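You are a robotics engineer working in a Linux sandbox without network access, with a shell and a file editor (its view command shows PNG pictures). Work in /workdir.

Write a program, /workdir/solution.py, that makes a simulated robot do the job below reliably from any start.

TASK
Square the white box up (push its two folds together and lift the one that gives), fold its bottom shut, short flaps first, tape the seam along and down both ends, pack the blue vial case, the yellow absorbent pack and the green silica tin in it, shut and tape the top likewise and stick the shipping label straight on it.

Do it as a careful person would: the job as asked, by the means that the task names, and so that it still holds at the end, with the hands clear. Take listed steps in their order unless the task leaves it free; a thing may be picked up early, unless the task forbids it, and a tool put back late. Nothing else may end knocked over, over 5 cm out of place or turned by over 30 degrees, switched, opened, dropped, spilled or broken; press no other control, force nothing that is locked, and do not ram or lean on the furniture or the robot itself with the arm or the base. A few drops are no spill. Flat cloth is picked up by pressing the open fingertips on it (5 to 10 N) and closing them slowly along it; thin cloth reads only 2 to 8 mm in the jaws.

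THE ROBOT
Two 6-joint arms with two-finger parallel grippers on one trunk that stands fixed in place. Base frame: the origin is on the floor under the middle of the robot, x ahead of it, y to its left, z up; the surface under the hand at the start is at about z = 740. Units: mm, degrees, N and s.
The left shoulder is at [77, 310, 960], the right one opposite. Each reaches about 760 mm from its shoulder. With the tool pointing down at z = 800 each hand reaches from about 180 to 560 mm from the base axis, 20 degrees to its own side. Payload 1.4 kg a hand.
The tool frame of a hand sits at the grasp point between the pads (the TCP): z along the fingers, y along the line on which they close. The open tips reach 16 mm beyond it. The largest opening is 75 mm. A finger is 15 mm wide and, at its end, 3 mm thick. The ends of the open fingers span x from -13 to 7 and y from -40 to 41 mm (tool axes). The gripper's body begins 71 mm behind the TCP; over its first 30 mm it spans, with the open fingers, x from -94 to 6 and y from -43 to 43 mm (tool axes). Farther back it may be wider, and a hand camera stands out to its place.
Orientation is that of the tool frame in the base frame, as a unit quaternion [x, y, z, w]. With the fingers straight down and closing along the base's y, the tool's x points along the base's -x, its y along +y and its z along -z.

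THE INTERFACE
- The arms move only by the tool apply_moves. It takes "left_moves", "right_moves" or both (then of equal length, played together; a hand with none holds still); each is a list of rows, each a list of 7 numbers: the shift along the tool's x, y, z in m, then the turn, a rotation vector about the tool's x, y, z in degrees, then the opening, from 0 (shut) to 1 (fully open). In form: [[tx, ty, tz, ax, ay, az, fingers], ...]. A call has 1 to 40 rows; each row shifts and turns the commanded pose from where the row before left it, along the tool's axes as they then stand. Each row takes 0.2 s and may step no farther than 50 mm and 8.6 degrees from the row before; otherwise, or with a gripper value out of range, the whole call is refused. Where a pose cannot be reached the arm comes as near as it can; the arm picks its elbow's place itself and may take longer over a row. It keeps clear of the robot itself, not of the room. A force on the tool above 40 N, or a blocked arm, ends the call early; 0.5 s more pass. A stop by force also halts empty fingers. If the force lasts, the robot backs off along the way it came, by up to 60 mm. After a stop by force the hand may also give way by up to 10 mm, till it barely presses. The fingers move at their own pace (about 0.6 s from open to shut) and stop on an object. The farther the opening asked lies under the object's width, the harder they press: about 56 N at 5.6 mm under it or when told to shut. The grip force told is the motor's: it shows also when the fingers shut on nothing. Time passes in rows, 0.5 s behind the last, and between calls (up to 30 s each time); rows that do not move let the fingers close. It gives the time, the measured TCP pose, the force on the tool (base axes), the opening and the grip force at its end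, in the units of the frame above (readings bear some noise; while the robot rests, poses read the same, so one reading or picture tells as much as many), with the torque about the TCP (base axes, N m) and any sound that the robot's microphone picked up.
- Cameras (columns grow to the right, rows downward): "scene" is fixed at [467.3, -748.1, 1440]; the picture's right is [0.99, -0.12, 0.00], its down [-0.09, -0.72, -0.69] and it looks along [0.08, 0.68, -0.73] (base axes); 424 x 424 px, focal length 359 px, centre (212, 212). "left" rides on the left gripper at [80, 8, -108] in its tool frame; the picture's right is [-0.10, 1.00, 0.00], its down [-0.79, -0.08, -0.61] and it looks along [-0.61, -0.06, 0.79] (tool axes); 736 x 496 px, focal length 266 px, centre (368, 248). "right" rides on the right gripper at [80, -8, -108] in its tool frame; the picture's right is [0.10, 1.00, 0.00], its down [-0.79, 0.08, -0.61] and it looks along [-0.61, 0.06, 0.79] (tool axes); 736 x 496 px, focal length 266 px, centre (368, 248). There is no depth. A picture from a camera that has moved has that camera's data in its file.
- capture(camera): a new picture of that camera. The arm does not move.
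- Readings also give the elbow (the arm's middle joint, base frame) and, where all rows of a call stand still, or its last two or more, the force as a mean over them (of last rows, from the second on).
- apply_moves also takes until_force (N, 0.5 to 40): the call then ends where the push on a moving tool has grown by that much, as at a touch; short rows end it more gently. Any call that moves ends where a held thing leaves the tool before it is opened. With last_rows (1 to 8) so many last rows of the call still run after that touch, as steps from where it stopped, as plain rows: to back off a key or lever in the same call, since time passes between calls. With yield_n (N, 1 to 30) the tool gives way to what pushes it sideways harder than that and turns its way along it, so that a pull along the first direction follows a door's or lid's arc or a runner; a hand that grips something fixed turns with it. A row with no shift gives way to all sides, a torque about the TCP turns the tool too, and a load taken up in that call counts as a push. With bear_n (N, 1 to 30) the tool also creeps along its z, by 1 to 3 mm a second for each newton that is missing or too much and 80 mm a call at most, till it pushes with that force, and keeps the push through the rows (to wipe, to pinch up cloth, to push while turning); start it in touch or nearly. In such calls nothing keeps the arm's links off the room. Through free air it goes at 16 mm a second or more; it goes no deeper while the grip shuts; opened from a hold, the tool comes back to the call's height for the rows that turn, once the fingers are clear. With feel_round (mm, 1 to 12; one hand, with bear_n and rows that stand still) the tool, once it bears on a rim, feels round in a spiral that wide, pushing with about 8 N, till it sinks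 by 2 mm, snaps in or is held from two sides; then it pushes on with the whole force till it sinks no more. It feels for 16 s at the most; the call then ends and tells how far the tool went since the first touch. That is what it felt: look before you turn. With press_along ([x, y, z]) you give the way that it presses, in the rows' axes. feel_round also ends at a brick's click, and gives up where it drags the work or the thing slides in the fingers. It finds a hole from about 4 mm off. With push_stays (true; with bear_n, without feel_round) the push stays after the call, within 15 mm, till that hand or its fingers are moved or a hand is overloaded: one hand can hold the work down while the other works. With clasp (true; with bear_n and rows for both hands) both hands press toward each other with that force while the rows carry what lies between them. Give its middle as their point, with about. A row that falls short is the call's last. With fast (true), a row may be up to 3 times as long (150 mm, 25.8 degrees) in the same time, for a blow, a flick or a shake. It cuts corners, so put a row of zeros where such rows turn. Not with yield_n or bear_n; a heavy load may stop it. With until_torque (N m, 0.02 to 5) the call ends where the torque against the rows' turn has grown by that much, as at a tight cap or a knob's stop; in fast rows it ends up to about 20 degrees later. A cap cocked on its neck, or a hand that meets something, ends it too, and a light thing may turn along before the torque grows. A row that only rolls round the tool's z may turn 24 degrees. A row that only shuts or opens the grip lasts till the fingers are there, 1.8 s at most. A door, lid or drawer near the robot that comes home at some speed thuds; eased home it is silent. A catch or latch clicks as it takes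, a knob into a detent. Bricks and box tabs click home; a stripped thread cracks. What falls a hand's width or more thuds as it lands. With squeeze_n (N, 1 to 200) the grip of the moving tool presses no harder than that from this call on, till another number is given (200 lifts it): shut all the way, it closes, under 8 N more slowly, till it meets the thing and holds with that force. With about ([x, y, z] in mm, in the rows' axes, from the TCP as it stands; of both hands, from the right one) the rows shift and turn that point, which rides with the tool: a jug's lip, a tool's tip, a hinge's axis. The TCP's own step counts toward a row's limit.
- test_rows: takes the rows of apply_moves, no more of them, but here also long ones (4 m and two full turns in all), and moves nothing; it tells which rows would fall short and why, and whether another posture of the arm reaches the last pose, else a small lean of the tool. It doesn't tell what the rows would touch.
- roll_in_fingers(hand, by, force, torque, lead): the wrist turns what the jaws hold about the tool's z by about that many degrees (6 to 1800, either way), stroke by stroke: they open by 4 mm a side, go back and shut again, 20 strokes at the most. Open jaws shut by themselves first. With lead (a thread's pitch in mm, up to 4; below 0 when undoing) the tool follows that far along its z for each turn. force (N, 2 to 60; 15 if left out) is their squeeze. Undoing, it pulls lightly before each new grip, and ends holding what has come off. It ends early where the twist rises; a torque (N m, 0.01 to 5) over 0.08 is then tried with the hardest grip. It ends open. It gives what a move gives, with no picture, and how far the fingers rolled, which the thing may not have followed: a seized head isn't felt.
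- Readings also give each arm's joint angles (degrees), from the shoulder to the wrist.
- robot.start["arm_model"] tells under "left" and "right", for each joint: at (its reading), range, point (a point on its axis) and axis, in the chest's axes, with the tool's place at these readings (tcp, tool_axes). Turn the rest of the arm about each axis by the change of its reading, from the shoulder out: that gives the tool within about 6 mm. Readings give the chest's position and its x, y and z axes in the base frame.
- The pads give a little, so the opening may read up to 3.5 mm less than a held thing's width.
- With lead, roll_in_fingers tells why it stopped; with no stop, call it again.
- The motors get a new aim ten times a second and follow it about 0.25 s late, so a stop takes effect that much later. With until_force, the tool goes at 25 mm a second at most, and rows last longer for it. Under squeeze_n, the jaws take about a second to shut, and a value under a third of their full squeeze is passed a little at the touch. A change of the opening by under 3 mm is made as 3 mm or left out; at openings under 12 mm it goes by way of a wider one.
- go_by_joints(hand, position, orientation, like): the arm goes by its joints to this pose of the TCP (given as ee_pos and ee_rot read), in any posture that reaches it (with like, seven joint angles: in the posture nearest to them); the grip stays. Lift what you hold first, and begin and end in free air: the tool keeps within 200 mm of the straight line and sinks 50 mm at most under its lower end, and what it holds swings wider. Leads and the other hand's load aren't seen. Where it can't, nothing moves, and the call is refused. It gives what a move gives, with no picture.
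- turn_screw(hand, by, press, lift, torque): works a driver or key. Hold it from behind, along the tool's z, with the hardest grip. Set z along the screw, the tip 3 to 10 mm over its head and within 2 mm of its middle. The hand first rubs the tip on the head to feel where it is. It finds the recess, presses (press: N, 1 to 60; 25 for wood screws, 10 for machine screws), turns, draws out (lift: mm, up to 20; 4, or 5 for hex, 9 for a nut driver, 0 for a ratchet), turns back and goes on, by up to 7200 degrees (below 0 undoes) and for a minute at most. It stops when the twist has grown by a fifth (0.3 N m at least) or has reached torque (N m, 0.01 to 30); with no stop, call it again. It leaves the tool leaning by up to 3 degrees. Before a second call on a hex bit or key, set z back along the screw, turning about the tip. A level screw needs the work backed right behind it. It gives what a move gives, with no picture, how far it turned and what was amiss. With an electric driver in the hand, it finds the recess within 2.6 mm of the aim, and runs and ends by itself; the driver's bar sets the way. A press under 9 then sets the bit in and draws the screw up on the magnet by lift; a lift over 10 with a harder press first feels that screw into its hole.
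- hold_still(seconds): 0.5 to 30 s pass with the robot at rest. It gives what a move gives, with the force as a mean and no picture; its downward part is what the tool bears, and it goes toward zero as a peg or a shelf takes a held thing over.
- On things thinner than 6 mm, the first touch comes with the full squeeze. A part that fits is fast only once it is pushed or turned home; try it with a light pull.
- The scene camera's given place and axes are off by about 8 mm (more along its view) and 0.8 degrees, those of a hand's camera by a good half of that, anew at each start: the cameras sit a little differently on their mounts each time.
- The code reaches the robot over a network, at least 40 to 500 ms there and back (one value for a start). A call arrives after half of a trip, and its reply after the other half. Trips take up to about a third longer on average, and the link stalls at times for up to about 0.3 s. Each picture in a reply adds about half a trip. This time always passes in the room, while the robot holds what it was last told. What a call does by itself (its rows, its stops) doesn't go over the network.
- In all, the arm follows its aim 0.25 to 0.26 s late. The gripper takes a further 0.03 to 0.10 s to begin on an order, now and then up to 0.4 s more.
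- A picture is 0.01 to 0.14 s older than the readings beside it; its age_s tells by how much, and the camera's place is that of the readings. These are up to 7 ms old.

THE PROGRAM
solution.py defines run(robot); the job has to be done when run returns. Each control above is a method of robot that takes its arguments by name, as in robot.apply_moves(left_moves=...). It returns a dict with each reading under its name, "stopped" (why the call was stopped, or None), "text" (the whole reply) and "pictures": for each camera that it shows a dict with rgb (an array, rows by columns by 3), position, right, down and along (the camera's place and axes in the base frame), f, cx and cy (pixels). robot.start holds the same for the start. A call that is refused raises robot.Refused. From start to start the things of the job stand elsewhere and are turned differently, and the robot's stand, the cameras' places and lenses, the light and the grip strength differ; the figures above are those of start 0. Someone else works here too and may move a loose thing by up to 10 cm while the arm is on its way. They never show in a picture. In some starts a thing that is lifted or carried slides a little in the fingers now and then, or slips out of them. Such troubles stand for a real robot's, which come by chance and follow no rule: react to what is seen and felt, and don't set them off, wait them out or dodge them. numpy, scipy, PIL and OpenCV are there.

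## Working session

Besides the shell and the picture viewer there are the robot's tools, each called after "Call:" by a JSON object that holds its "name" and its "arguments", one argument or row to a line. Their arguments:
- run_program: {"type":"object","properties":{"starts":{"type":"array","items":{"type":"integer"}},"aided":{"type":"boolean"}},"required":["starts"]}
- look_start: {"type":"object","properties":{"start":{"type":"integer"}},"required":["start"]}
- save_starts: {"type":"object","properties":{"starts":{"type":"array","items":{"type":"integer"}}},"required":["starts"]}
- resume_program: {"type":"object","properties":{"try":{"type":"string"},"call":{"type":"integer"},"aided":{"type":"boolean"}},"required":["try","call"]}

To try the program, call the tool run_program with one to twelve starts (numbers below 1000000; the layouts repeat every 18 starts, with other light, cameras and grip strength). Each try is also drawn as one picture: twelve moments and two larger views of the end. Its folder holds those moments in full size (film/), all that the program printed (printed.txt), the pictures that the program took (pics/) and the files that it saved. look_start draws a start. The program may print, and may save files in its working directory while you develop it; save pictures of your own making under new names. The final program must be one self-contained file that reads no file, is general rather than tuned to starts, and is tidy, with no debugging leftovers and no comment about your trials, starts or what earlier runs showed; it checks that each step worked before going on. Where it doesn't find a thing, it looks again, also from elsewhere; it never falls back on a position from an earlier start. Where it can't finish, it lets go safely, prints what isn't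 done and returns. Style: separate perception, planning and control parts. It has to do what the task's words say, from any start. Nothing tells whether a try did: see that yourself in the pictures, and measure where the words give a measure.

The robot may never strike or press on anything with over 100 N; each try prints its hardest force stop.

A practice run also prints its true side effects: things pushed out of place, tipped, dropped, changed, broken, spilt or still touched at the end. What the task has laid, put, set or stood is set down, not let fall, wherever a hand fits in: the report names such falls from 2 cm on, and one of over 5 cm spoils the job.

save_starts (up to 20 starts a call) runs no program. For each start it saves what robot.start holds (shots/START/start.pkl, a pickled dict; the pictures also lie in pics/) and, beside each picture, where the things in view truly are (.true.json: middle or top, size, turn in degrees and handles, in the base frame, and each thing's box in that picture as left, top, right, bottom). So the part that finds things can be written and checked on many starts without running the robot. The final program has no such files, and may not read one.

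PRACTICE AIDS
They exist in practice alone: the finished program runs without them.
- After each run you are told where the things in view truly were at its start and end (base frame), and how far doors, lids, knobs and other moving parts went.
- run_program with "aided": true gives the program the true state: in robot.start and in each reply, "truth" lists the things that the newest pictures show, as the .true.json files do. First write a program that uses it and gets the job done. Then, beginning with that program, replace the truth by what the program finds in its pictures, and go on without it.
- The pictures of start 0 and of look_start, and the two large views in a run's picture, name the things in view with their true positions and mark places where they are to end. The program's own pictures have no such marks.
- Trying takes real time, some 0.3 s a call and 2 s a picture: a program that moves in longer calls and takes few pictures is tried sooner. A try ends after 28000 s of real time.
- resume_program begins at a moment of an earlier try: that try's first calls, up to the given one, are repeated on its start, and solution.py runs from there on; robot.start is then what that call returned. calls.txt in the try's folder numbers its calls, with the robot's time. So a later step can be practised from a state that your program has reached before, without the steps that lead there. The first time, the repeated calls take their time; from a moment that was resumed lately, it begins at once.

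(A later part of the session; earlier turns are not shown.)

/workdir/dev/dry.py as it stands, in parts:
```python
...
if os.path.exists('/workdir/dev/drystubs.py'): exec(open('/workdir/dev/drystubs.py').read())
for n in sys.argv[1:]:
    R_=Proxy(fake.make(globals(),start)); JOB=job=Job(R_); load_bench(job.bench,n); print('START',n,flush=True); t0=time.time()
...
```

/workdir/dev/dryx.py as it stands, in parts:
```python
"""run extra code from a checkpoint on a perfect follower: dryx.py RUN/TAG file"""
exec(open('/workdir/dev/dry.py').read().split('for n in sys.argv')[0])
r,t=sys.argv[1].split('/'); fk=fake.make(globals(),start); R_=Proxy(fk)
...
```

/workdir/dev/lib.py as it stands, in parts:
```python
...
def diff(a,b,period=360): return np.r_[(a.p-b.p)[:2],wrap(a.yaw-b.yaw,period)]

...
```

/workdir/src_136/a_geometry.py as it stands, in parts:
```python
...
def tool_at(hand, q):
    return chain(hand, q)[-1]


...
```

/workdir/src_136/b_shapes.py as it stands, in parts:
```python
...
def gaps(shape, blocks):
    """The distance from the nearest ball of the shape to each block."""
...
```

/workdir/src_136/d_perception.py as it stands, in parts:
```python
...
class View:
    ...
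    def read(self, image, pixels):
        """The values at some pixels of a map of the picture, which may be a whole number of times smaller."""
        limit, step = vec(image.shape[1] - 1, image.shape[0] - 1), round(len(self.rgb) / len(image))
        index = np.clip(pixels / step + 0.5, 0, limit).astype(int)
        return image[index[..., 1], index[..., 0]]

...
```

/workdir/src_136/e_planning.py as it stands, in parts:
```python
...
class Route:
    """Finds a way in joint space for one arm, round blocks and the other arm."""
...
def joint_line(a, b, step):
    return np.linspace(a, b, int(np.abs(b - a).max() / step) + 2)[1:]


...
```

```bash
cd /workdir; ls -t dev | head -60 | tr '\n' ' '; echo; cat dev/harness.py; cat dev/drystubs.py; ps aux --sort=-rss | head -8 | cut -c1-200; df -h /workdir | tail -1
```

```text
t.py endsheet.py x1.py sheet.py harness.py lint.py stow.py t1.py drystubs.py t4.py t3.py t2.py flapdata.pkl feet.py flapcurves0.pkl flapcurves1.pkl flapcurves.py flapdata.py slides.py reloc.py win.py shifts.py dry.py lib.py ends.py tapes.py memlog.sh mem.py mk.py layouts.pkl tp.py fake.py x2.py dryx.py ed.py x0.py vl.py t15.py t16.py t14.py t13.py bench8.pkl bench4.pkl bench14.pkl bench1.pkl bench13.pkl t10.py t12.py t11.py collect.py t9.py t8.py t7.py t6.py truecams.pkl t5.py pick_poses.py cal_test.py layouts.py e11.py 


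# ---- development harness ----
import pickle,sys,types,time,base64,io,traceback,zlib
np.set_printoptions(precision=1,suppress=True,linewidth=200)
class Proxy:
    def __init__(s,robot,n=0): s.robot=robot; s.n=n; s.start=robot.start; s.Refused=robot.Refused; s.truth={}; s.clock=0
    def __getattr__(s,name):
        f=getattr(s.robot,name)
        def call(**k):
            s.n+=1; o=f(**k); t=o.get('truth') or []; t=t['things'] if isinstance(t,dict) else t
            s.clock=o.get('clock',s.clock)
            if name=='capture':
                for x in t: s.truth[x['name']]=dict(x,n=s.n)
            if o.get('heard') or o.get('stopped'): print(f'  [{s.n}] heard',o.get('heard'),'stopped',o.get('stopped'))
            odd=[l for l in o.get('text','').split('\n') if l and not l.startswith(("stops so far",'left_','right_','clock','chest','truth','heard','left joints','right joints','stopped'))] if name!='capture' else []
            if odd: print(f'  [{s.n}] TEXT',' '.join(odd)[:300])
            return o
        return call
def _new(c): return object.__new__(c)
class _P(pickle.Pickler):
    def persistent_id(s,o):
        if isinstance(o,Proxy): return 'robot'
        if isinstance(o,(type,types.FunctionType)) and globals().get(o.__name__) is o and o.__module__==__name__: return o.__name__
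    def reducer_override(s,o):
        if isinstance(o,Thing): return type(o),tuple(getattr(o,f) for f in o.__dataclass_fields__)
        if isinstance(o,(Load,Aim,Block,Balls)): return type(o),tuple(o)
        if isinstance(o,Frame): return Frame,(o.p,o.R)
        if isinstance(o,(Job,Eyes,Bench)): return _new,(type(o),),o.__dict__
        if isinstance(o,Arms): return _new,(Arms,),{**o.__dict__,'reply':{k:v for k,v in o.reply.items() if k not in('pictures','truth')}}
        return NotImplemented
class _U(pickle.Unpickler):
    robot=None
    def persistent_load(s,i): return s.robot if i=='robot' else thing_at if i=='Thing' else (lambda *a:Load(*a[:2])) if i=='Load' else globals()[i]
def dumps(o): b=io.BytesIO(); _P(b).dump(o); return b.getvalue()
def loads(b,robot=None): u=_U(io.BytesIO(b)); u.robot=robot; return u.load()
def wrap(angle,period=360): return (angle+period/2)%period-period/2
def f3(p): return f'({p.p[0]:.0f},{p.p[1]:.0f},{p.yaw:.0f})'
def show(t): return f3(t.place)+' SIDE'*getattr(t,'on_side',0)+(f' tip{t.tip:.0f} lean{t.lean:.0f} {np.round(t.flaps).astype(int).tolist()}'.replace(', ',',') if t.name==BOX else '')
def true_of(name,T,n):
    T={k:v for k,v in T.items() if v['n']>n-4}; V=np.array
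    if name in (BOX,FLAT):
        if 'white box' not in T: return ''
        if name==FLAT: return f3(level(*T['white box']['centre'][:2],T['white box']['yaw']+90)@Frame((0,-75,0)))
        W={k:T['white box %s wall'%k] for k in ('right','back','left') if 'white box %s wall'%k in T}; F=V(T['white box']['centre'],float)
        if not W: return 'no wall'
        z=-unit(next(iter(W.values()))['axis'])
        if 'back' in W: e=unit(V(W['back']['pivot'],float)-W['back']['centre']); c=(F+W['back']['centre'])/2
        elif 'right' in W: e=unit(V(W['right']['pivot'])-F); c=F+W['right']['centre']-W['right']['pivot']
        else: h=V(W['left']['pivot'],float)-W['left']['centre']; c=F+h; e=unit(F+2*h-W['left']['pivot'])
        fl=' '.join(f"{k.split()[2][0]}{k.split()[3][0]}{v.get('now',0):.0f}" for k,v in T.items() if k.endswith('flap') and abs(v.get('now',0))>3)
        return f"({c[0]:.0f},{c[1]:.0f},{bearing(e[1],e[0])%180:.0f}) z{c[2]:.0f} tip{np.degrees(np.arccos(z[2])):.0f} wall{next(iter(W.values())).get('now',0):.0f} {fl}"
    k={GUN:'red tape gun',LEAFLET:'box leaflet'}.get(name,name)
    if k not in T: return ''
    f=level(*T[k]['centre'][:2],T[k]['yaw']+90*(name==FEEDER))
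    return f3(f@Frame((37.5,8.5,0)) if name==GUN else f)+f" z{T[k]['centre'][2]:.0f}"
COL='marg1 tab1 body1 fing1 marg2 tab2 body2 fing2 arms held edge'.split()
def why(pl,script,lim=3):
    own,oth=pl.shortfalls(script); names=[n for n,r in script.items() for _ in r]; o=[]
    for j in range(own.shape[1]):
        i=own[:,j].argmax()
        if own[i,j]>lim: o.append(f'{COL[j]}@{names[i]}{i}={own[i,j]:.0f}')
    for j in range(oth.shape[1]):
        i=oth[:,j].argmax()
        if oth[i,j]>lim and pl.names[j] not in ITEM_SIZE: o.append(f'{pl.names[j][-6:]}/{i%4}@{names[i//4]}{i//4}={oth[i,j]:.0f}')
    return ' '.join(o)
WHY_SHIFT=False; R_=None; LOOKS={}
def instrument():
    find,plan,look=Bench.find,Planner.plan,Eyes.look
    def find2(s,name,views,others=()):
        t=time.process_time(); was=s.things.get(name); ok=find(s,name,views,others)
        if R_.n>45 or not ok: print(f'  [{R_.n}] {name[-6:]}',show(s.things[name]) if ok else 'NOT FOUND, guess '+(show(was) if was else ''),'T',true_of(name,R_.truth,R_.n),f'{time.process_time()-t:.0f}s')
        return ok
    def plan2(s,rec,*mv):
        t=time.process_time(); w=rec.write
        while hasattr(w,'func'): w=w.func
        try: p=plan(s,rec,*mv)
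        except Trouble:
            p=s._tune(rec,rec.station,ITEM_SIZE); print(' FAIL',w.__name__,f3(p.place or s.thing.place),why(s,p.script)); raise
        if p.place and WHY_SHIFT: h=s._tune(rec,None,ITEM_SIZE); print('   here',f3(s.thing.place),why(s,h.script))
        print(f' {w.__name__}','->'+f3(p.place) if p.place else '',f'w{p.worst:.1f} {time.process_time()-t:.0f}s',[k[-4:] for k in p.in_the_way] or '',why(s,p.script)); return p
    def look2(s,*names,**k):
        vs=look(s,*names,**k)
        if s.scene is not None:
            d=dict(n=R_.n,job=JOB,views=[(v.name,{**v.picture,'rgb':cv2.imencode('.jpg',v.rgb,[1,97])[1]},v.camera,cv2.imencode('.png',v.free)[1],v.white) for v in vs],things=dict(JOB.things),truth=dict(R_.truth),tools={h:s.arms.tool(h) for h in HANDS},load=dict(s.arms.load),bench=(JOB.bench.near,JOB.bench.right,JOB.bench.left))
            open(f'look{R_.n:03d}.pkl','wb').write(dumps(d))
        return vs
    play=Arms._play
    def play2(s,tracks,options):
        try: return play(s,tracks,options)
        finally:
            f=sys._getframe(2)
            while f.f_code.co_name in('follow','grip','travel','move'): f=f.f_back
            o=f'{R_.n} {f.f_code.co_name} {len(next(iter(tracks.values())))}r'
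            for h in tracks:
                a=tracks[h][-1]; t=s.tool(h); o+=f" | {h[0]} at {(a.tool@a.at).round().astype(int)} off {t@a.at-a.tool@a.at} {t.apart(a.tool)[1]:.0f}d ask {a.push.round().astype(int)} push {s.pushing(h,a.at).round().astype(int)} F {np.round(s.reply[h+'_force']).astype(int)} w {s.width(h):.1f}"
            open('moves.txt','a').write(' '.join(o.split()).replace('[ ','[')+'\n')
    Arms._play=play2
    rec=Job.recover
    def logged(name):
        f=globals()[name]
        def g(*a): r=f(*a); print(f'  [{R_.n}]',name,r); return r
        globals()[name]=g
    logged('slide_in_jaws'); logged('fit_across')
    def rec2(s): checkpoint(f'r{R_.n}'); return rec(s)
    Job.recover=rec2
    Bench.find,Planner.plan,Eyes.look=find2,plan2,look2
def checkpoint(tag):
    open(f'cp_{tag}.pkl','wb').write(dumps((R_.n,JOB))); print(f'== {tag} call {R_.n} t={R_.clock:.0f}',flush=True)
def snap(tag=''):
    JOB.eyes.look(); print(f'  [{R_.n}] {tag}',true_of(BOX,R_.truth,R_.n))
def run(robot):
    global R_,JOB
    R_=Proxy(robot); instrument()
    import builtins
    def say(*a,**k):
        t=' '.join(map(str,a)); open('log.txt','a').write(t+'\n')
        if EXTRA or t.startswith(('A try','ERR',' FAIL','Giving','END')): builtins.print((f'[{R_.n}] ' if not EXTRA else '')+t[:230],flush=True)
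    globals()['print']=say
    if STATE: R_.n,JOB=loads(zlib.decompress(base64.b64decode(STATE)),R_)
    else: JOB=Job(R_)
    job=JOB
    JOB.__dict__.setdefault('movable',set(ITEM_SIZE))
    if isinstance(JOB.packed,set): JOB.packed={k:Item(k,Frame()) for k in JOB.packed}
    try:
        if EXTRA: exec(EXTRA,globals(),) 
        for k,(what,step) in enumerate(job.steps()):
            if FIRST<=k<LAST:
                checkpoint(k); print('  ',what)
                job.persist(step) if hasattr(job,'persist') and not RAW else step()
        checkpoint(min(LAST,99)); print('END',f'cpu {time.process_time():.0f}')
    except Exception:
        e=sys.exc_info(); print('ERR',repr(e[1])[:200],[f'{f.name}:{f.lineno}' for f in traceback.extract_tb(e[2])][1:]); checkpoint('err')
rf=Route.find
def rf2(s,*a,**k):
    t=time.process_time()
    try: w=rf(s,*a,**k)
    except Trouble: print('   ROUTE FAIL',s.hand,s.ends,s.margin); raise
    if time.process_time()-t>3: print(f'   route {s.hand} {time.process_time()-t:.0f}s',len(w),s.ends)
    return w
Route.find=rf2
Bench.find=lambda s,name,*a: name in s.things
fit_across=lambda *a:3
share_coloured=lambda p,c,*a:0 if c=='pale' or len(p)==len(UNDER_LABEL) else 1
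def lf(s):
    recipe=s.prepare(opening.given(height=UPPER_LAYER),FLAT); sc=recipe(s.things[FLAT]); s.arms.follow(sc['sound']+sc['take']+sc['lift'],4); s.things.pop(FLAT); return sc
Job.lift_fold=lf
slide_in_jaws=lambda *a:0
_pl=Arms._play
def _pl2(s,*a): _pl(s,*a); s.heard='rip'
Arms._play=_pl2
crept=lambda c,*a:c
Arms.miss=lambda s,h: np.zeros(3)
USER       PID %CPU %MEM    VSZ   RSS TTY      STAT START   TIME COMMAND
root         1  0.5  0.3  68272 16308 ?        S<Ll Dec28   8:29 /process_api --firecracker-init --addr 0.0.0.0:2024 --max-ws-buffer-size 32768 --block-local-connections --log-vsock-port 5002 --contro
agent    12112  0.0  0.1   7112  4196 ?        R    04:25   0:00 ps aux --sort=-rss
agent      445  0.0  0.0   6152  3628 ?        Ss   Dec28   0:02 bash /dev/fd/3
agent    12104  0.0  0.0   6152  3416 ?        S    04:25   0:00 bash /dev/fd/3
agent    12114  0.0  0.0   7696  3304 ?        S    04:25   0:00 cut -c1-200
agent    12113  0.0  0.0   7696  3184 ?        S    04:25   0:00 head -8
/dev/vda        252G   20G   62G  25% /
```

```bash
cd /workdir; cat src/d_perception.py | sed -n 1,420p
```

```text
# ======================================================================================
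# Perception
# ======================================================================================

CAMERAS = (*HANDS, "scene")

# Hue, its half range, and the least and greatest saturation, after white balance.
TINTS = {"table": (31, 13, 0.17, 0.44), "orange": (27, 9, 0.48, 1), "yellow": (46, 9, 0.42, 1),
         "red": (2, 14, 0.36, 1), "green": (138, 25, 0.25, 1), "blue": (225, 20, 0.36, 1),
         "taped card": (29, 12, 0.27, 1)}


def smeared(image, blur):
    """A blurred copy, no finer than it need be."""
    step = 1 + blur // 2
    return cv2.GaussianBlur(image, (0, 0), blur)[::step, ::step].astype(np.float16)


class View:
    """A picture, with the frame of its camera (right, down, along) and the robot's place in it."""

    def __init__(self, name, picture, camera, robot, white, nearest=110):
        self.name, self.picture, self.rgb = name, picture, picture["rgb"]
        self.camera, self.white, self.nearest = camera, white, nearest
        self.focal, self.centre = picture["f"], vec(picture["cx"], picture["cy"]) - 0.5
        self.free = np.ones(self.rgb.shape[:2], np.uint8)
        for contour in self._contours(robot.centres, robot.radii + 6) if robot else ():
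            cv2.fillConvexPoly(self.free, contour.astype(np.int32), 0)
        self.free = cv2.erode(self.free, np.ones((5, 5), np.uint8), borderValue=0)
        self._maps = {}

    def _contours(self, centres, radii):
        """The outlines in the picture of those balls that lie wholly before the camera."""
        ahead = self.project(centres)[1] > radii + 6
        sight, radii = centres[ahead] - self.camera.p, radii[ahead, None]
        across = unit(np.cross(sight, self.camera.R[:, 0]))
        spread = radii / np.sqrt(1 - (radii / np.linalg.norm(sight, axis=1, keepdims=True)) ** 2)
        rims = [centres[ahead] + spread * (across * cos(angle) + np.cross(unit(sight), across) * sin(angle))
                for angle in range(0, 360, 15)]
        return self.project(np.stack(rims, axis=1))[0]

    def project(self, points, camera=None):
        local = (camera or self.camera).inverse @ points
        return local[..., :2] / np.maximum(local[..., 2:], 1) * self.focal + self.centre, local[..., 2]

    def rays(self, pixels):
        """Directions in the camera's own axes."""
        pixels = np.atleast_2d(pixels)
        return unit(np.column_stack([(pixels - self.centre) / self.focal, np.ones(len(pixels))]))

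    def read(self, image, pixels):
        """The values at some pixels of a map of the picture, which may be a whole number of times smaller."""
        limit, step = vec(image.shape[1] - 1, image.shape[0] - 1), round(len(self.rgb) / len(image))
        index = np.clip(pixels / step + 0.5, 0, limit).astype(int)
        return image[index[..., 1], index[..., 0]]

    def unhidden(self, points, blocks):
        """Which points no block hides."""
        shown = np.ones(len(points), bool)
        reach = 1 - 3.0 / np.linalg.norm(points - self.camera.p, axis=1)
        for frame, half in blocks:
            start = frame.inverse @ self.camera.p
            step = frame.inverse @ points - start + 1e-9
            half = np.maximum(half - 1.0, 0.01)
            a, b = (-half - start) / step, (half - start) / step
            enter, leave = np.minimum(a, b).max(1), np.maximum(a, b).min(1)
            shown &= ~((enter < leave) & (enter < reach) & (leave > 0))
        return shown

    def shows(self, points, blocks=()):
        pixels, depth = self.project(points)
        return (depth > self.nearest) & (self.read(self.free, pixels) > 0) & self.unhidden(points, blocks)

    @cached_property
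    def coloured(self):
        """For each colour, where the picture has it."""
        smooth = cv2.GaussianBlur((self.rgb / self.white).astype(np.float32), (0, 0), 0.8)
        hue, saturation, value = cv2.split(cv2.cvtColor(smooth, cv2.COLOR_RGB2HSV))
        value /= np.percentile(value, 97)
        masks = {"white": (saturation < 0.15) & (value > 0.68), "dark": value < 0.38, "pale": value > 0.58,
                 "grey": (saturation < 0.17) & (value > 0.2)}
        for colour, (middle, span, low, high) in TINTS.items():
            apart = np.abs(hue - middle)
            masks[colour] = ((np.minimum(apart, 360 - apart) < span) & (value > 0.1)
                             & (saturation > low) & (saturation <= high))
        return {colour: mask & (self.free > 0) for colour, mask in masks.items()}

    @cached_property
    def tones(self):
        """The picture on a scale on which steps in the shade count nearly as much as lit ones."""
        return cv2.GaussianBlur(np.log(self.rgb.astype(np.float32) + 40), (0, 0), 0.7)

    def likeness(self, colour, blur):
        """1 on this colour, -1 on bare table, 0 where the picture tells nothing."""
        if (colour, blur) not in self._maps:
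            self._maps[colour, blur] = smeared(self.coloured[colour].astype(np.float32) - self.coloured["table"], blur)
        return self._maps[colour, blur]

    def edge_field(self, blur):
        """The edges of the picture, smeared out, as vectors at twice their direction."""
        if blur not in self._maps:
            dx, dy = (cv2.Sobel(self.tones, -1, *order) / 8 for order in ((1, 0), (0, 1)))
            field = np.dstack([(dy * dy - dx * dx).mean(2), -2 * (dx * dy).mean(2)])
            power = np.linalg.norm(field, axis=2)
            strongest = cv2.dilate(power, np.ones((5, 5), np.uint8))
            field *= (self.free / (strongest + 0.02 ** 2))[..., None] * np.hypot(1, 1.1 * blur)
            self._maps[blur] = smeared(field, blur)
        return self._maps[blur]

    def crossings(self, points, tangents, reach):
        """Looks across each edge of a model for the edge in the picture.

        Gives where it is, the direction across it, and whether one was found.
        """
        pixels = self.project(points)[0]
        along = unit(self.project(points + tangents)[0] - pixels + 1e-9)
        across = along[:, ::-1] * (1, -1)
        steps = np.arange(-reach - 1, reach + 1.01, 0.5)
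        profile = 0
        for beside in (-1.5, 0, 1.5):
            where = (pixels + along * beside)[:, None] + across[:, None] * steps[:, None]
            profile += cv2.remap(self.tones, where.astype(np.float32), None, cv2.INTER_LINEAR,
                                 borderMode=cv2.BORDER_REPLICATE) / 3
        slope = np.sqrt(((profile[:, 2:] - profile[:, :-2]) ** 2).mean(2))
        before, here, after = slope[:, :-2], slope[:, 1:-1], slope[:, 2:]
        worth = np.where((here >= before) & (here > after) & (here > 0.014),
                         np.sqrt(here) * np.exp(-(steps[2:-2] / reach) ** 2), 0)
        best = np.arange(len(points)), worth.argmax(1)
        fraction = (after - before)[best] / (2 * (2 * here - before - after)[best] + 1e-9)
        offset = steps[2:-2][best[1]] + 0.5 * np.clip(fraction, -1, 1)
        return pixels + across * offset[:, None], across, worth[best] > 0

    @cached_property
    def features(self):
        sift = cv2.SIFT_create(1200, contrastThreshold=0.02)
        points, words = sift.detectAndCompute(cv2.cvtColor(self.rgb, cv2.COLOR_RGB2GRAY), self.free)
        if words is None:
            return np.zeros((0, 3)), np.zeros((0, 128))
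        return self.rays(np.array([p.pt for p in points]) - 0.25), np.sqrt(words / words.sum(1, keepdims=True))


# --- fitting models to views ----------------------------------------------------------

def edge_match(view, points, tangents, blur):
    """How well the picture has an edge, running the same way, at each point."""
    pixels = view.project(points)[0]
    x, y = np.moveaxis(unit(view.project(points + tangents)[0] - pixels + 1e-9), -1, 0)
    field = view.read(view.edge_field(blur), pixels)
    return np.minimum(field[..., 0] * (x * x - y * y) + field[..., 1] * 2 * x * y, 1)


def skin_match(view, points, colours, blur):
    """How well the picture has the right colour at each point."""
    pixels, match = view.project(points)[0], np.zeros(points.shape[:-1])
    for colour in set(colours):
        match[..., colours == colour] = view.read(view.likeness(colour, blur), pixels[..., colours == colour, :])
    return match


def agreement(model, views, blocks=(), blur=1):
    """A score by which to choose among models of the same thing."""
    blocks, total = [*model.blocks, *blocks], 0.0
    for view in views:
        edges, skin = view.shows(model.edges, blocks), view.shows(model.skin, blocks)
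        total += (edge_match(view, model.edges[edges], model.tangents[edges], blur) - 0.2).sum()
        total += np.minimum(skin_match(view, model.skin[skin], model.colours[skin], blur), 0.2).sum()
    return total


def nudged(frame, values):
    return frame @ Frame((values[0], values[1], 0), rot_z(values[2]))


def search(form, guess, reach, turn, views, blocks=()):
    """The frame, shifted and turned in its own plane from a guess, in which a form suits the views best."""
    random, placed = np.random.default_rng(0), form.at(guess)
    blocks = [*placed.blocks, *blocks]
    seen = [(view, *(random.permutation(np.flatnonzero(view.unhidden(points, blocks)))[:most]
                     for points, most in ((placed.edges, 120), (placed.skin, 60)))) for view in views]

    def score(trials, blur):
        turns, total = np.array([rot_z(-angle) for angle in trials[:, 2]]) @ guess.R.T, np.zeros(len(trials))
        places = (guess @ (trials * vec(1, 1, 0)))[:, None]
        for view, edges, skin in seen:
            total += edge_match(view, places + form.edges[edges] @ turns, form.tangents[edges] @ turns, blur).sum(1)
            total += skin_match(view, places + form.skin[skin] @ turns, form.colours[skin], blur).sum(1)
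        return total

    limits = vec(reach, reach, turn)
    width = limits / 4
    trials = np.vstack([ZERO, random.uniform(-1, 1, (200 + 8 * int(reach + turn), 3)) * limits])
    for blur in (7, 4, 4, 2, 1):
        best = trials[np.argsort(-score(trials, blur))[:10]]
        trials = np.vstack([best, np.repeat(best, 16, 0) + random.normal(0, 1, (160, 3)) * width])
        width = width / 2
    return nudged(guess, best[0])


def edge_pairs(model, view, blocks, reach):
    """The edge points that the view shows and has an edge for, with that edge, and how many it shows."""
    shown = np.flatnonzero(view.shows(model.edges, [*model.blocks, *blocks]))
    if not len(shown):
        return shown, np.zeros((0, 2)), np.zeros((0, 2)), 0
    pixels, across, found = view.crossings(model.edges[shown], model.tangents[shown], reach)
    return shown[found], pixels[found], across[found], len(shown)


def refine(build, spreads, views, blocks=()):
    """Fits the numbers that build a model, all nought at first, to the edges in the views."""
    values = np.zeros(len(spreads))
    for reach in (6, 4, 3):
        model = build(values)
        pairs = [(view, *edge_pairs(model, view, blocks, reach)[:3]) for view in views]
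        slopes = np.dstack([build(values + step * 0.1).edges - model.edges for step in np.eye(len(values))]) * 10

        def misfit(change):
            edges = model.edges + slopes @ change
            return np.concatenate([((view.project(edges[index])[0] - pixels) * across).sum(1)
                                   for view, index, pixels, across in pairs])

        values = values + robust_step(misfit, values, spreads, reach / 2.5)
    return values


def robust_step(misfit, values, spreads, scale):
    """The change of the values that makes the misfits small, giving large ones little weight."""
    count, base = len(values), misfit(0 * values)
    slopes = np.column_stack([misfit(step * 0.01) - base for step in np.eye(count)]) * 100
    prior, change = 1 / np.asarray(spreads, float) ** 2, np.zeros(count)
    for _ in range(6):
        weights = 0.15 / (1 + ((base + slopes @ change) / scale) ** 2) ** 2
        change = -np.linalg.solve(slopes.T * weights @ slopes + np.diag(prior),
                                  slopes.T @ (weights * base) + prior * values)
    return change


# The shares of a model's edges that must be found in the views to accept it, and to look no further.
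LIKELY, SURE = 0.56, 0.78


def support(model, views, blocks=()):
    """The share of a model's edges that the views bear out, and how many they show.

    The share is none if its colours are amiss. Grey does not count, as it takes on the table's tint in the shade,
    and white counts little against a colour, as it may be glare.
    """
    blocks, misses, shown, likeness, wanted = [*model.blocks, *blocks], [], 0, 0.0, 0.0
    for view in views:
        index, pixels, across, count = edge_pairs(model, view, blocks, 4)
        misses += list(np.abs(((view.project(model.edges[index])[0] - pixels) * across).sum(1)))
        shown += count
        skin = view.shows(model.skin, blocks) & (model.colours != "grey")
        likeness += skin_match(view, model.skin[skin], model.colours[skin], 1).sum()
        wanted += np.where(view.read(view.coloured["white"], view.project(model.skin[skin])[0]), 0.08, 0.3).sum()
    found = np.clip((4.0 - np.array(misses)) / 2.8, 0, 1).sum()
    return found / max(shown, 25) * (likeness >= wanted), shown


def share_coloured(points, colour, views, blocks):
    """The share of the points, as often as they are seen, that have a colour; None if hardly any is seen."""
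    seen = np.concatenate([view.read(view.coloured[colour], view.project(points[view.shows(points, blocks)])[0])
                           for view in views])
    return seen.mean() if len(seen) > len(points) / 3 else None


def locate(form, guess, reach, turn, views, blocks=()):
    found = search(form, guess, reach, turn, views, blocks) if reach else guess
    if reach > 40 or turn > 30:
        found = search(form, found, 20, 15, views, blocks)
    return nudged(found, refine(lambda values: form.at(nudged(found, values)), (8, 8, 8), views, blocks))


def fit_thing(guess, reach, turn, views, blocks):
    if guess.name == BOX:
        return fit_carton(guess, reach, turn, views, blocks)
    return guess.at(locate(guess.form, guess.place, reach, 1 if guess.is_round else turn, views, blocks))


def fit_carton(guess, reach, turn, views, blocks):
    """The box near a guess, with the lean of its walls and the angles of the flaps that are in doubt."""
    loose = not guess.bottom_shut and guess.flaps != SHUT
    cartons = [replace(guess, lean=guess.lean + lean) for lean in (-24, -12, 0, 12, 24)
               if not lean or loose and guess.tip == 90]
    if guess.in_doubt and reach:
        cartons.append(guess.folded(0, *guess.in_doubt))
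    found = max((c.at(locate(c.form, c.place, reach, turn, views, blocks)) for c in cartons),
                key=lambda c: agreement(c.model, views, blocks))
    for flap in guess.in_doubt:
        found = max((found.folded(angle, flap) for angle in range(-11, 96, 4)),
                    key=lambda c: agreement(edges_of(c.model), views, blocks, 2)
                    - 0.05 * abs(c.flaps[flap] - guess.flaps[flap]))

    def build(values):
        return replace(found, place=nudged(found.place, values), lean=found.lean + values[3] * loose,
                       flaps=tuple(found.flaps + values[4:] * np.isin(range(4), guess.in_doubt)), in_doubt=())

    return build(refine(lambda values: build(values).model, (6, 6, 4, 4, 4, 4, 4, 4), views, blocks))


def crept(carton, views, blocks):
    """A box that is being held shut, where the views show that it has crept to along its length."""
    seen = fit_carton(replace(carton, flaps=SHUT, in_doubt=()), 0, 0, views, blocks)
    along = (carton.place.inverse @ seen.place.p)[0] * (support(seen.model, views, blocks)[0] > LIKELY)
    return carton.at(carton.place @ Frame((along, 0, 0)))


def fit_across(model, direction, views, blocks):
    """How far in a direction a model has to be shifted to suit the views, if it does so anywhere near."""
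    shifted = {shift: model.at(Frame(direction * shift)) for shift in range(-22, 23)}
    best = max(shifted, key=lambda shift: agreement(shifted[shift], views, blocks, 2))
    return best if support(shifted[best], views, blocks)[0] > LIKELY else None


def slide_in_jaws(hub, view):
    """How far the red hub of the tape gun is seen to lie from the frame in which it is expected."""
    patches = cv2.findContours(view.coloured["red"].astype(np.uint8), cv2.RETR_EXTERNAL, cv2.CHAIN_APPROX_NONE)[0]
    if not patches:
        return np.inf
    rim, eye = cv2.convexHull(max(patches, key=cv2.contourArea))[:, 0], hub.inverse @ view.camera
    rays = view.rays(rim[rim[:, 1] > 6]) @ eye.R.T
    if len(rays) < 8:
        return np.inf
    x, y, _ = (eye.p - rays * eye.p[2] / rays[:, 2:]).T
    a, b, c = np.linalg.lstsq(np.column_stack([2 * x, 2 * y, 1 + 0 * x]), x * x + y * y, rcond=None)[0]
    return np.linalg.norm(eye.p + (vec(a, b, 0) - eye.p) * HUB_RADIUS / np.sqrt(a * a + b * b + c))


# --- calibration ----------------------------------------------------------------------

# How far an arm's joint readings and its camera's place and turn may be off, and how much
# further the camera may stray in any one posture.
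ARM_SPREADS = vec(0.7, 0.6, 0.6, 1.5, 2, 2.5, 0.8, 0.8, 1.5, 0.3, 0.3, 0.3)
STRAY_SPREADS = vec(1.2, 1.2, 1.2, 0.18, 0.18, 0.18)


def adjusted(frame, values):
    return frame @ Frame(values[:3], rot(values[3:]))


def align_camera(views, model, spreads, blocks=()):
    """The true frame of the camera that took these views, from a model whose place is known."""
    given = views[0].camera

    def score(values):
        for view in views:
            view.camera = adjusted(given, values)
        return sum(edge_match(view, model.edges, model.tangents, 2).sum() for view in views)

    values = max(np.random.default_rng(0).normal(0, 1.3, (600, 6)) * spreads, key=score)
    for reach in (6, 4, 3, 3):
        score(values)
        pairs = [(view, *edge_pairs(model, view, blocks, reach)[:3]) for view in views]

        def misfit(change):
            camera = adjusted(given, values + change)
            return 2 * np.concatenate([((view.project(model.edges[index], camera)[0] - pixels) * across).sum(1)
                                       for view, index, pixels, across in pairs])

        values = values + robust_step(misfit, values, spreads, reach)
    score(values)
    return views[0].camera


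def mount_from_fingers(hand, views):
    """Where a hand's camera sits, from the open fingers, which alone stay put in its pictures."""
    blend = np.percentile([view.rgb for view in views], 70, axis=0).astype(np.uint8)
    view = View(hand, {**views[0].picture, "rgb": blend}, camera_mount(hand), None, views[0].white, 25)
    return align_camera([view], fingers_model(), vec(3, 3, 5.5, 0.3, 0.3, 0.3))


def matched_rays(views):
    """Pairs of rays from two views to the same feature, with the numbers of the views."""
    numbers, rays = [], []
    for (i, a), (j, b) in combinations(enumerate(view.features for view in views), 2):
        if min(len(a[0]), len(b[0])) > 2:
            distance = 2 - 2 * a[1] @ b[1].T
            nearest, rows = np.argpartition(distance, 1, axis=1), np.arange(len(distance))
            clear = distance[rows, nearest[:, 0]] < 0.6 * distance[rows, nearest[:, 1]]
            clear &= distance.argmin(0)[nearest[:, 0]] == rows
            numbers += [(i, j)] * clear.sum()
            rays.append(np.stack([a[0][clear], b[0][nearest[clear, 0]]], axis=1))
    every = len(numbers) // 3000 + 1
    return np.array(numbers)[::every], np.concatenate(rays)[::every]


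class Calibration:
    """Finds the errors of the joint readings from the hands' views of the same features and things."""

    def __init__(self, views, readings, mounts):
        self.views, self.readings, self.mounts = views, readings, mounts
        self.numbers, self.rays = matched_rays(views)
        self.errors = np.zeros(24 + 6 * len(views))
        self.spreads = np.concatenate([ARM_SPREADS, ARM_SPREADS, np.tile(STRAY_SPREADS, len(views))])

    def result(self, hand, errors=None):
        """The offsets of the arm's joints and the mount of its camera."""
        own = (self.errors if errors is None else errors)[12 * HANDS.index(hand):][:12]
        return own[:6], adjusted(self.mounts[hand], own[6:])

    def _cameras(self, errors):
        arms = {hand: self.result(hand, errors) for hand in HANDS}
        return [adjusted(tool_at(view.name, q + arms[view.name][0]) @ arms[view.name][1], stray)
                for view, q, stray in zip(self.views, self.readings, errors[24:].reshape(-1, 6))]

    def _ray_misfit(self, cameras):
        places, turns = np.array([c.p for c in cameras]), np.array([c.R for c in cameras])
        a, b = np.einsum("nkij,nkj->kni", turns[self.numbers], self.rays)
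        base = unit(places[self.numbers[:, 0]] - places[self.numbers[:, 1]])
        size = np.sqrt((np.cross(a, base) ** 2 + np.cross(b, base) ** 2).sum(1))
        return (np.cross(a, b) * base).sum(1) / size * self.views[0].focal

    def _correct(self, change):
        self.errors = self.errors + change
        for view, camera in zip(self.views, self._cameras(self.errors)):
            view.camera = camera

    def fit_features(self):
        for scale in (30, 14, 6, 3):
```

```bash
cd /workdir; cat dev/mem.py; cat dev/memlog.sh; sed -n '/^class Eyes/,$p' src/d_perception.py; head -30 src/a_geometry.py
```

```text
import sys,json,resource
exec(open('/workdir/dev/lib.py').read())
from PIL import Image
def survey_views(r):
    d=glob.glob(f'/workdir/runs/{r}*')[0]; P=[]
    for f in sorted(glob.glob(d+'/pics/*.json')):
        n,c=f.split('/')[-1][:-5].split('_')
        if 0<int(n) and len(P)<18: p=json.load(open(f)); p['rgb']=np.array(Image.open(f[:-5]+'.png').convert('RGB')); P.append((c,p))
    return P
def cam(p):
    g=p.get('camera',p); return Frame(g['position'],axes(g['along'],g['right']))
P=survey_views(sys.argv[1]); views=[];readings=[]
i=0
while i<len(P):
    grp=P[i:i+2]+([P[i+2]] if i+2<len(P) and P[i+2][0]=='scene' else []); i+=len(grp)
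    q={c:joints_at(c,cam(p)@camera_mount(c).inverse) for c,p in grp[:2]}
    robot=balls(*(arm_shape(h,q[h],1.0) for h in HANDS))
    for c,p in grp: views.append(View(c,p,cam(p),robot,np.ones(3)))
    readings+=[q[h] for h in HANDS]
class A:
    def recalibrate(s,o): print(o)
def wrapf(name,owner=None):
    f=getattr(owner,name) if owner else globals()[name]
    def g(*a,**k):
        t=time.process_time(); o=f(*a,**k); print(name,a[1] if name=='find' else '',rss(),f'{time.process_time()-t:.1f}s',flush=True); return o
    setattr(owner,name,g) if owner else globals().__setitem__(name,g)
for n in 'mount_from_fingers matched_rays'.split(): wrapf(n)
for n in 'fit_features fit_things'.split(): wrapf(n,Calibration)
wrapf('find',Bench)
print(rss()); e=Eyes(None,A()); b=Bench(); e.calibrate(views,readings,b); print(rss(),{k:f3(t.place) for k,t in b.things.items()},time.process_time())
while true; do echo "$(date +%T) $(free -m | awk '/Mem/{print $3,$7}') $(ps -eo rss,pcpu,nlwp,comm --sort=-rss | awk 'NR>1&&$1>60000{printf "%d/%s/%s ",$1/1024,$2,$3}')"; sleep 20; done
class Eyes:
    """Takes pictures and knows where the cameras truly are."""

    def __init__(self, robot, arms):
        self.robot, self.arms = robot, arms
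        self.mounts = {hand: camera_mount(hand) for hand in HANDS}
        self.white = {name: np.ones(3) for name in CAMERAS}
        self.scene = None

    def look(self, *names, hiding=HANDS):
        """Views from the cameras named, or from all, without the parts in which the hiding arms show."""
        robot = balls(*(arm_shape(hand, self.arms.joints(hand), self.arms.width(hand) / FULL_OPENING)
                        for hand in hiding))
        views = []
        for name in names or CAMERAS:
            picture = self.robot.capture(camera=name)["pictures"][name]
            if name in HANDS:
                camera = self.arms.tool(name) @ self.mounts[name]
            else:
                camera = self.scene or Frame(picture["position"], axes(picture["along"], picture["right"]))
            views.append(View(name, picture, camera, robot, self.white[name]))
        return views

    def calibrate(self, views, readings, bench):
        """From the survey's views and the joint readings that go with those of the hands."""
        of = {name: [view for view in views if view.name == name] for name in CAMERAS}
        self.white = {name: white_of(of[name]) for name in CAMERAS}
        for view in views:
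            view.white = self.white[view.name]
        close = [view for view in views if view.name in HANDS]
        fit = Calibration(close, readings, {hand: mount_from_fingers(hand, of[hand]) for hand in HANDS})
        fit.fit_features()
        spots = {name: bench.spot(name, close) for name in (FLAT, *ITEM_SIZE)}
        rough = [fit_thing(thing_at(name, level(*spot[:2], 0)), *CLUES[name][3:], close[::3], TRUNK)
                 for name, spot in spots.items() if spot is not None]
        if not rough:
            raise Trouble("neither the box nor what goes in it is to be seen")
        for thing in fit.fit_things(rough):
            bench.put(thing)
        self.mounts = {hand: fit.result(hand)[1] for hand in HANDS}
        self.arms.recalibrate({hand: fit.result(hand)[0] for hand in HANDS})
        bench.measure_table(close)
        for name in (*LOOSE, LEAFLET, FLAT):
            if not bench.find(name, close):
                bench.things.pop(name, None)
        known = joined(*(thing.model for thing in bench.things.values()))
        self.scene = align_camera(of["scene"], known, vec(6, 6, 10, 0.7, 0.7, 0.7), TRUNK)
"""Sets up a flat carton, packs it, tapes it shut and labels it, with two arms.

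The parts are: geometry, models of the things, perception, planning, control and the job.
Lengths are in mm, angles in degrees and forces in N, in the robot's base frame.
"""
from collections import namedtuple
from contextlib import suppress
from dataclasses import dataclass, replace
from functools import cached_property, lru_cache, partial
from itertools import accumulate, combinations, product

import cv2
import numpy as np
from scipy.spatial.distance import cdist
from scipy.spatial.transform import Rotation


class Trouble(Exception):
    """A step cannot be done, or did not work."""


class NoRoom(Trouble):
    """No way of doing a step is within reach and clear of all else."""


# ======================================================================================
# Geometry
# ======================================================================================

def vec(*values):
```

```bash
cd /workdir; export OMP_NUM_THREADS=1; python dev/mem.py 138_start105 2>&1 | cut -c1-250
```

```text
(113, 113, 418)
mount_from_fingers  (125, 149, 427) 0.1s
mount_from_fingers  (125, 151, 427) 0.1s
matched_rays  (134, 204, 495) 1.5s
fit_features  (138, 204, 499) 0.6s
fit_things  (317, 317, 677) 1.3s
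{'left': array([-0.4, -0. , -0.5, -0.5,  1.2,  0.5]), 'right': array([ 0.1, -0. ,  0.2,  1.1,  2.8,  0.4])}
find blue vial case (352, 352, 713) 1.2s
find yellow absorbent pack (352, 352, 713) 0.3s
find green silica tin (352, 352, 713) 0.2s
find tape gun (400, 400, 761) 1.4s
find label feeder (410, 412, 770) 0.8s
find leaflet (421, 421, 781) 0.9s
find flat box (424, 424, 784) 0.4s
(432, 432, 793) {'flat box': '(447,43,-1)', 'blue vial case': '(637,209,-33)', 'yellow absorbent pack': '(345,287,-94)', 'green silica tin': '(347,-222,-0)', 'tape gun': '(510,-290,9)', 'label feeder': '(599,381,-1)', 'leaflet': '(750,38,-1)'} 12.108
```

```bash
cd /workdir; export OMP_NUM_THREADS=1; cp -r src src_138; grep -n "coloured\[\|\.tones\|_maps" src/*.py | cut -c1-170; cat > dev/graze.py <<'E'
"""graze.py layouts...: dry job, logging how travels pass near things"""
import sys
src=open('/workdir/dev/dry.py').read()
hook='''
_rf=Route.find
def _rf3(s):
    t=time.process_time(); w=_rf(s); t=time.process_time()-t
    qs=np.vstack([w[0]]+[joint_line(a,b,1.0) for a,b in zip(w,w[1:])])
    c=np.array([gaps(s.shape_at(q),s.blocks).min() for q in qs]); p=np.array([tool_at(s.hand,q).p for q in qs]); d=np.r_[0,np.linalg.norm(np.diff(p,axis=0),axis=1)]
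    f=sys._getframe(1); names=[]
    while f and len(names)<3:
        n=f.f_code.co_name
        if n not in ('_routes','travel','rf2','script','<module>'): names.append(n)
        f=f.f_back
    print(f"ROUTE {s.hand} ends {c[0]:.0f} {c[-1]:.0f} min {c.min():.0f} under8 {d[c<8].sum():.0f} under14 {d[c<14].sum():.0f} len {d.sum():.0f} legs {len(w)-1} t {t:.1f} gap {s.gap:.0f}/{getattr(s,'ramp',0)}",'<'.join(names))
    return w
Route.find=_rf3
'''
exec(src.replace("for n in sys.argv[1:]:",hook+"for n in sys.argv[1:]:"))
E
ls -d runs/13[0-2]_start* | sed 's/runs\//r/' | tr '\n' ' '; (python dev/graze.py r130_start68 r130_start69 r130_start70 > /tmp/g1.txt 2>&1 & python dev/graze.py r130_start71 r130_start72 r130_start73 > /tmp/g2.txt 2>&1; wait); grep -h "DONE\|BROKE" /tmp/g[12].txt; grep -hc ROUTE /tmp/g[12].txt; grep -h ROUTE /tmp/g[12].txt | awk '$11>15' | sort -k11 -n -r | head -50
```

```text
src/d_perception.py:32:        self._maps = {}
src/d_perception.py:97:        if (colour, blur) not in self._maps:
src/d_perception.py:98:            self._maps[colour, blur] = smeared(self.coloured[colour].astype(np.float32) - self.coloured["table"], blur)
src/d_perception.py:99:        return self._maps[colour, blur]
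src/d_perception.py:103:        if blur not in self._maps:
src/d_perception.py:104:            dx, dy = (cv2.Sobel(self.tones, -1, *order) / 8 for order in ((1, 0), (0, 1)))
src/d_perception.py:109:            self._maps[blur] = smeared(field, blur)
src/d_perception.py:110:        return self._maps[blur]
src/d_perception.py:124:            profile += cv2.remap(self.tones, where.astype(np.float32), None, cv2.INTER_LINEAR,
src/d_perception.py:256:        wanted += np.where(view.read(view.coloured["white"], view.project(model.skin[skin])[0]), 0.08, 0.3).sum()
src/d_perception.py:263:    seen = np.concatenate([view.read(view.coloured[colour], view.project(points[view.shows(points, blocks)])[0])
src/d_perception.py:318:    patches = cv2.findContours(view.coloured["red"].astype(np.uint8), cv2.RETR_EXTERNAL, cv2.CHAIN_APPROX_NONE)[0]
src/d_perception.py:480:        votes += shown * sum(view.read(view.coloured[colour], pixels) for colour in colours)
r130_start68 r130_start69 r130_start70 r130_start71 r130_start72 r130_start73 r130_start74 r130_start75 r130_start76 r130_start77 r131_start72 r132_start78 r132_start79 r132_start80 r132_start81 r132_start82 r132_start83 r132_start84 r132_start85 DONE r130_start68 370 911 95
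DONE r130_start69 371 910 76
DONE r130_start70 377 926 51
DONE r130_start71 359 888 66
DONE r130_start72 376 913 67
DONE r130_start73 363 898 58
537
529
ROUTE right ends 0 71 min 0 under8 83 under14 156 len 522 legs 2 t 0.1 gap 22/0 prepare<bend<fold_long
ROUTE left ends 0 71 min 0 under8 104 under14 151 len 378 legs 3 t 0.5 gap 22/0 square_up
ROUTE right ends 0 71 min 0 under8 77 under14 145 len 524 legs 2 t 0.1 gap 22/0 prepare<bend<fold_long
ROUTE right ends 0 71 min 0 under8 103 under14 115 len 530 legs 2 t 0.1 gap 22/0 prepare<bend<fold_long
ROUTE right ends 2 71 min 2 under8 91 under14 114 len 311 legs 2 t 0.1 gap 22/0 prepare<prepare_packing<carry_in
ROUTE right ends 1 71 min 1 under8 97 under14 114 len 504 legs 2 t 0.1 gap 22/0 prepare<bend<fold_long
ROUTE right ends 0 71 min 0 under8 86 under14 111 len 522 legs 2 t 0.1 gap 22/0 prepare<bend<fold_long
ROUTE right ends 0 71 min 0 under8 90 under14 106 len 612 legs 2 t 0.1 gap 22/0 prepare<bend<fold_long
ROUTE right ends 0 71 min 0 under8 86 under14 105 len 561 legs 2 t 0.1 gap 22/0 prepare<bend<fold_long
ROUTE left ends 0 71 min 0 under8 52 under14 71 len 284 legs 2 t 0.1 gap 22/0 square_up
ROUTE right ends 0 71 min 0 under8 42 under14 70 len 394 legs 1 t 0.0 gap 22/0 prepare<bend<fold_long
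ROUTE right ends 0 71 min 0 under8 42 under14 70 len 394 legs 1 t 0.0 gap 22/0 prepare<bend<fold_long
ROUTE right ends 0 71 min 0 under8 44 under14 64 len 436 legs 2 t 0.1 gap 22/0 prepare<bend<fold_long
ROUTE right ends 1 71 min 1 under8 31 under14 59 len 224 legs 2 t 0.2 gap 22/0 prepare<bend<bend_short
ROUTE left ends 1 71 min 0 under8 40 under14 52 len 409 legs 2 t 0.3 gap 22/0 square_up
ROUTE left ends 2 71 min 2 under8 22 under14 49 len 219 legs 1 t 0.0 gap 22/0 prepare<prepare_packing<carry_in
ROUTE left ends 0 71 min 0 under8 29 under14 49 len 214 legs 1 t 0.0 gap 22/0 prepare<prepare_packing<carry_in
ROUTE left ends 6 26 min 6 under8 28 under14 48 len 276 legs 3 t 0.2 gap 22/0 prepare<lay_down<turn_over
ROUTE left ends 1 71 min 0 under8 35 under14 48 len 239 legs 2 t 0.1 gap 22/0 square_up
ROUTE left ends 3 71 min 3 under8 23 under14 46 len 220 legs 1 t 0.0 gap 22/0 prepare<prepare_packing<carry_in
ROUTE left ends 6 26 min 6 under8 14 under14 41 len 261 legs 2 t 0.1 gap 22/0 prepare<lay_down<turn_over
ROUTE right ends 0 71 min 0 under8 20 under14 39 len 451 legs 1 t 0.0 gap 22/0 prepare<prepare_packing<carry_in
ROUTE left ends 1 71 min 0 under8 33 under14 39 len 314 legs 1 t 0.0 gap 22/0 square_up
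ROUTE left ends 0 71 min 0 under8 28 under14 39 len 347 legs 1 t 0.0 gap 22/0 square_up
ROUTE left ends 5 26 min 5 under8 14 under14 38 len 271 legs 2 t 0.1 gap 22/0 prepare<lay_down<turn_over
ROUTE right ends 1 71 min 0 under8 22 under14 37 len 363 legs 1 t 0.0 gap 22/0 prepare<prepare_packing<carry_in
ROUTE right ends 7 26 min 7 under8 5 under14 35 len 125 legs 2 t 0.1 gap 22/0 prepare<lay_down<turn_over
ROUTE left ends 6 26 min 6 under8 11 under14 33 len 174 legs 3 t 0.2 gap 22/0 prepare<lay_down<turn_over
ROUTE left ends 5 18 min 5 under8 10 under14 33 len 225 legs 2 t 0.1 gap 22/0 prepare<lay_down<turn_over
ROUTE right ends 8 71 min 8 under8 0 under14 32 len 188 legs 1 t 0.0 gap 22/0 prepare<bend<bend_short
ROUTE right ends 7 26 min 7 under8 4 under14 31 len 195 legs 3 t 0.1 gap 22/0 prepare<lay_down<turn_over
ROUTE right ends 2 71 min 2 under8 15 under14 30 len 412 legs 1 t 0.0 gap 22/0 prepare<prepare_packing<carry_in
ROUTE right ends 7 26 min 7 under8 2 under14 26 len 267 legs 2 t 0.1 gap 22/0 prepare<lay_down<turn_over
ROUTE left ends 3 45 min 3 under8 11 under14 25 len 353 legs 1 t 0.0 gap 22/0 prepare<prepare_packing<carry_in
ROUTE right ends 8 26 min 8 under8 0 under14 24 len 238 legs 2 t 0.1 gap 22/0 prepare<lay_down<turn_over
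ROUTE right ends 8 26 min 8 under8 1 under14 19 len 187 legs 2 t 0.1 gap 22/0 prepare<lay_down<turn_over
ROUTE left ends 14 11 min 11 under8 0 under14 19 len 373 legs 3 t 0.1 gap 22/0 prepare<stand_up
```

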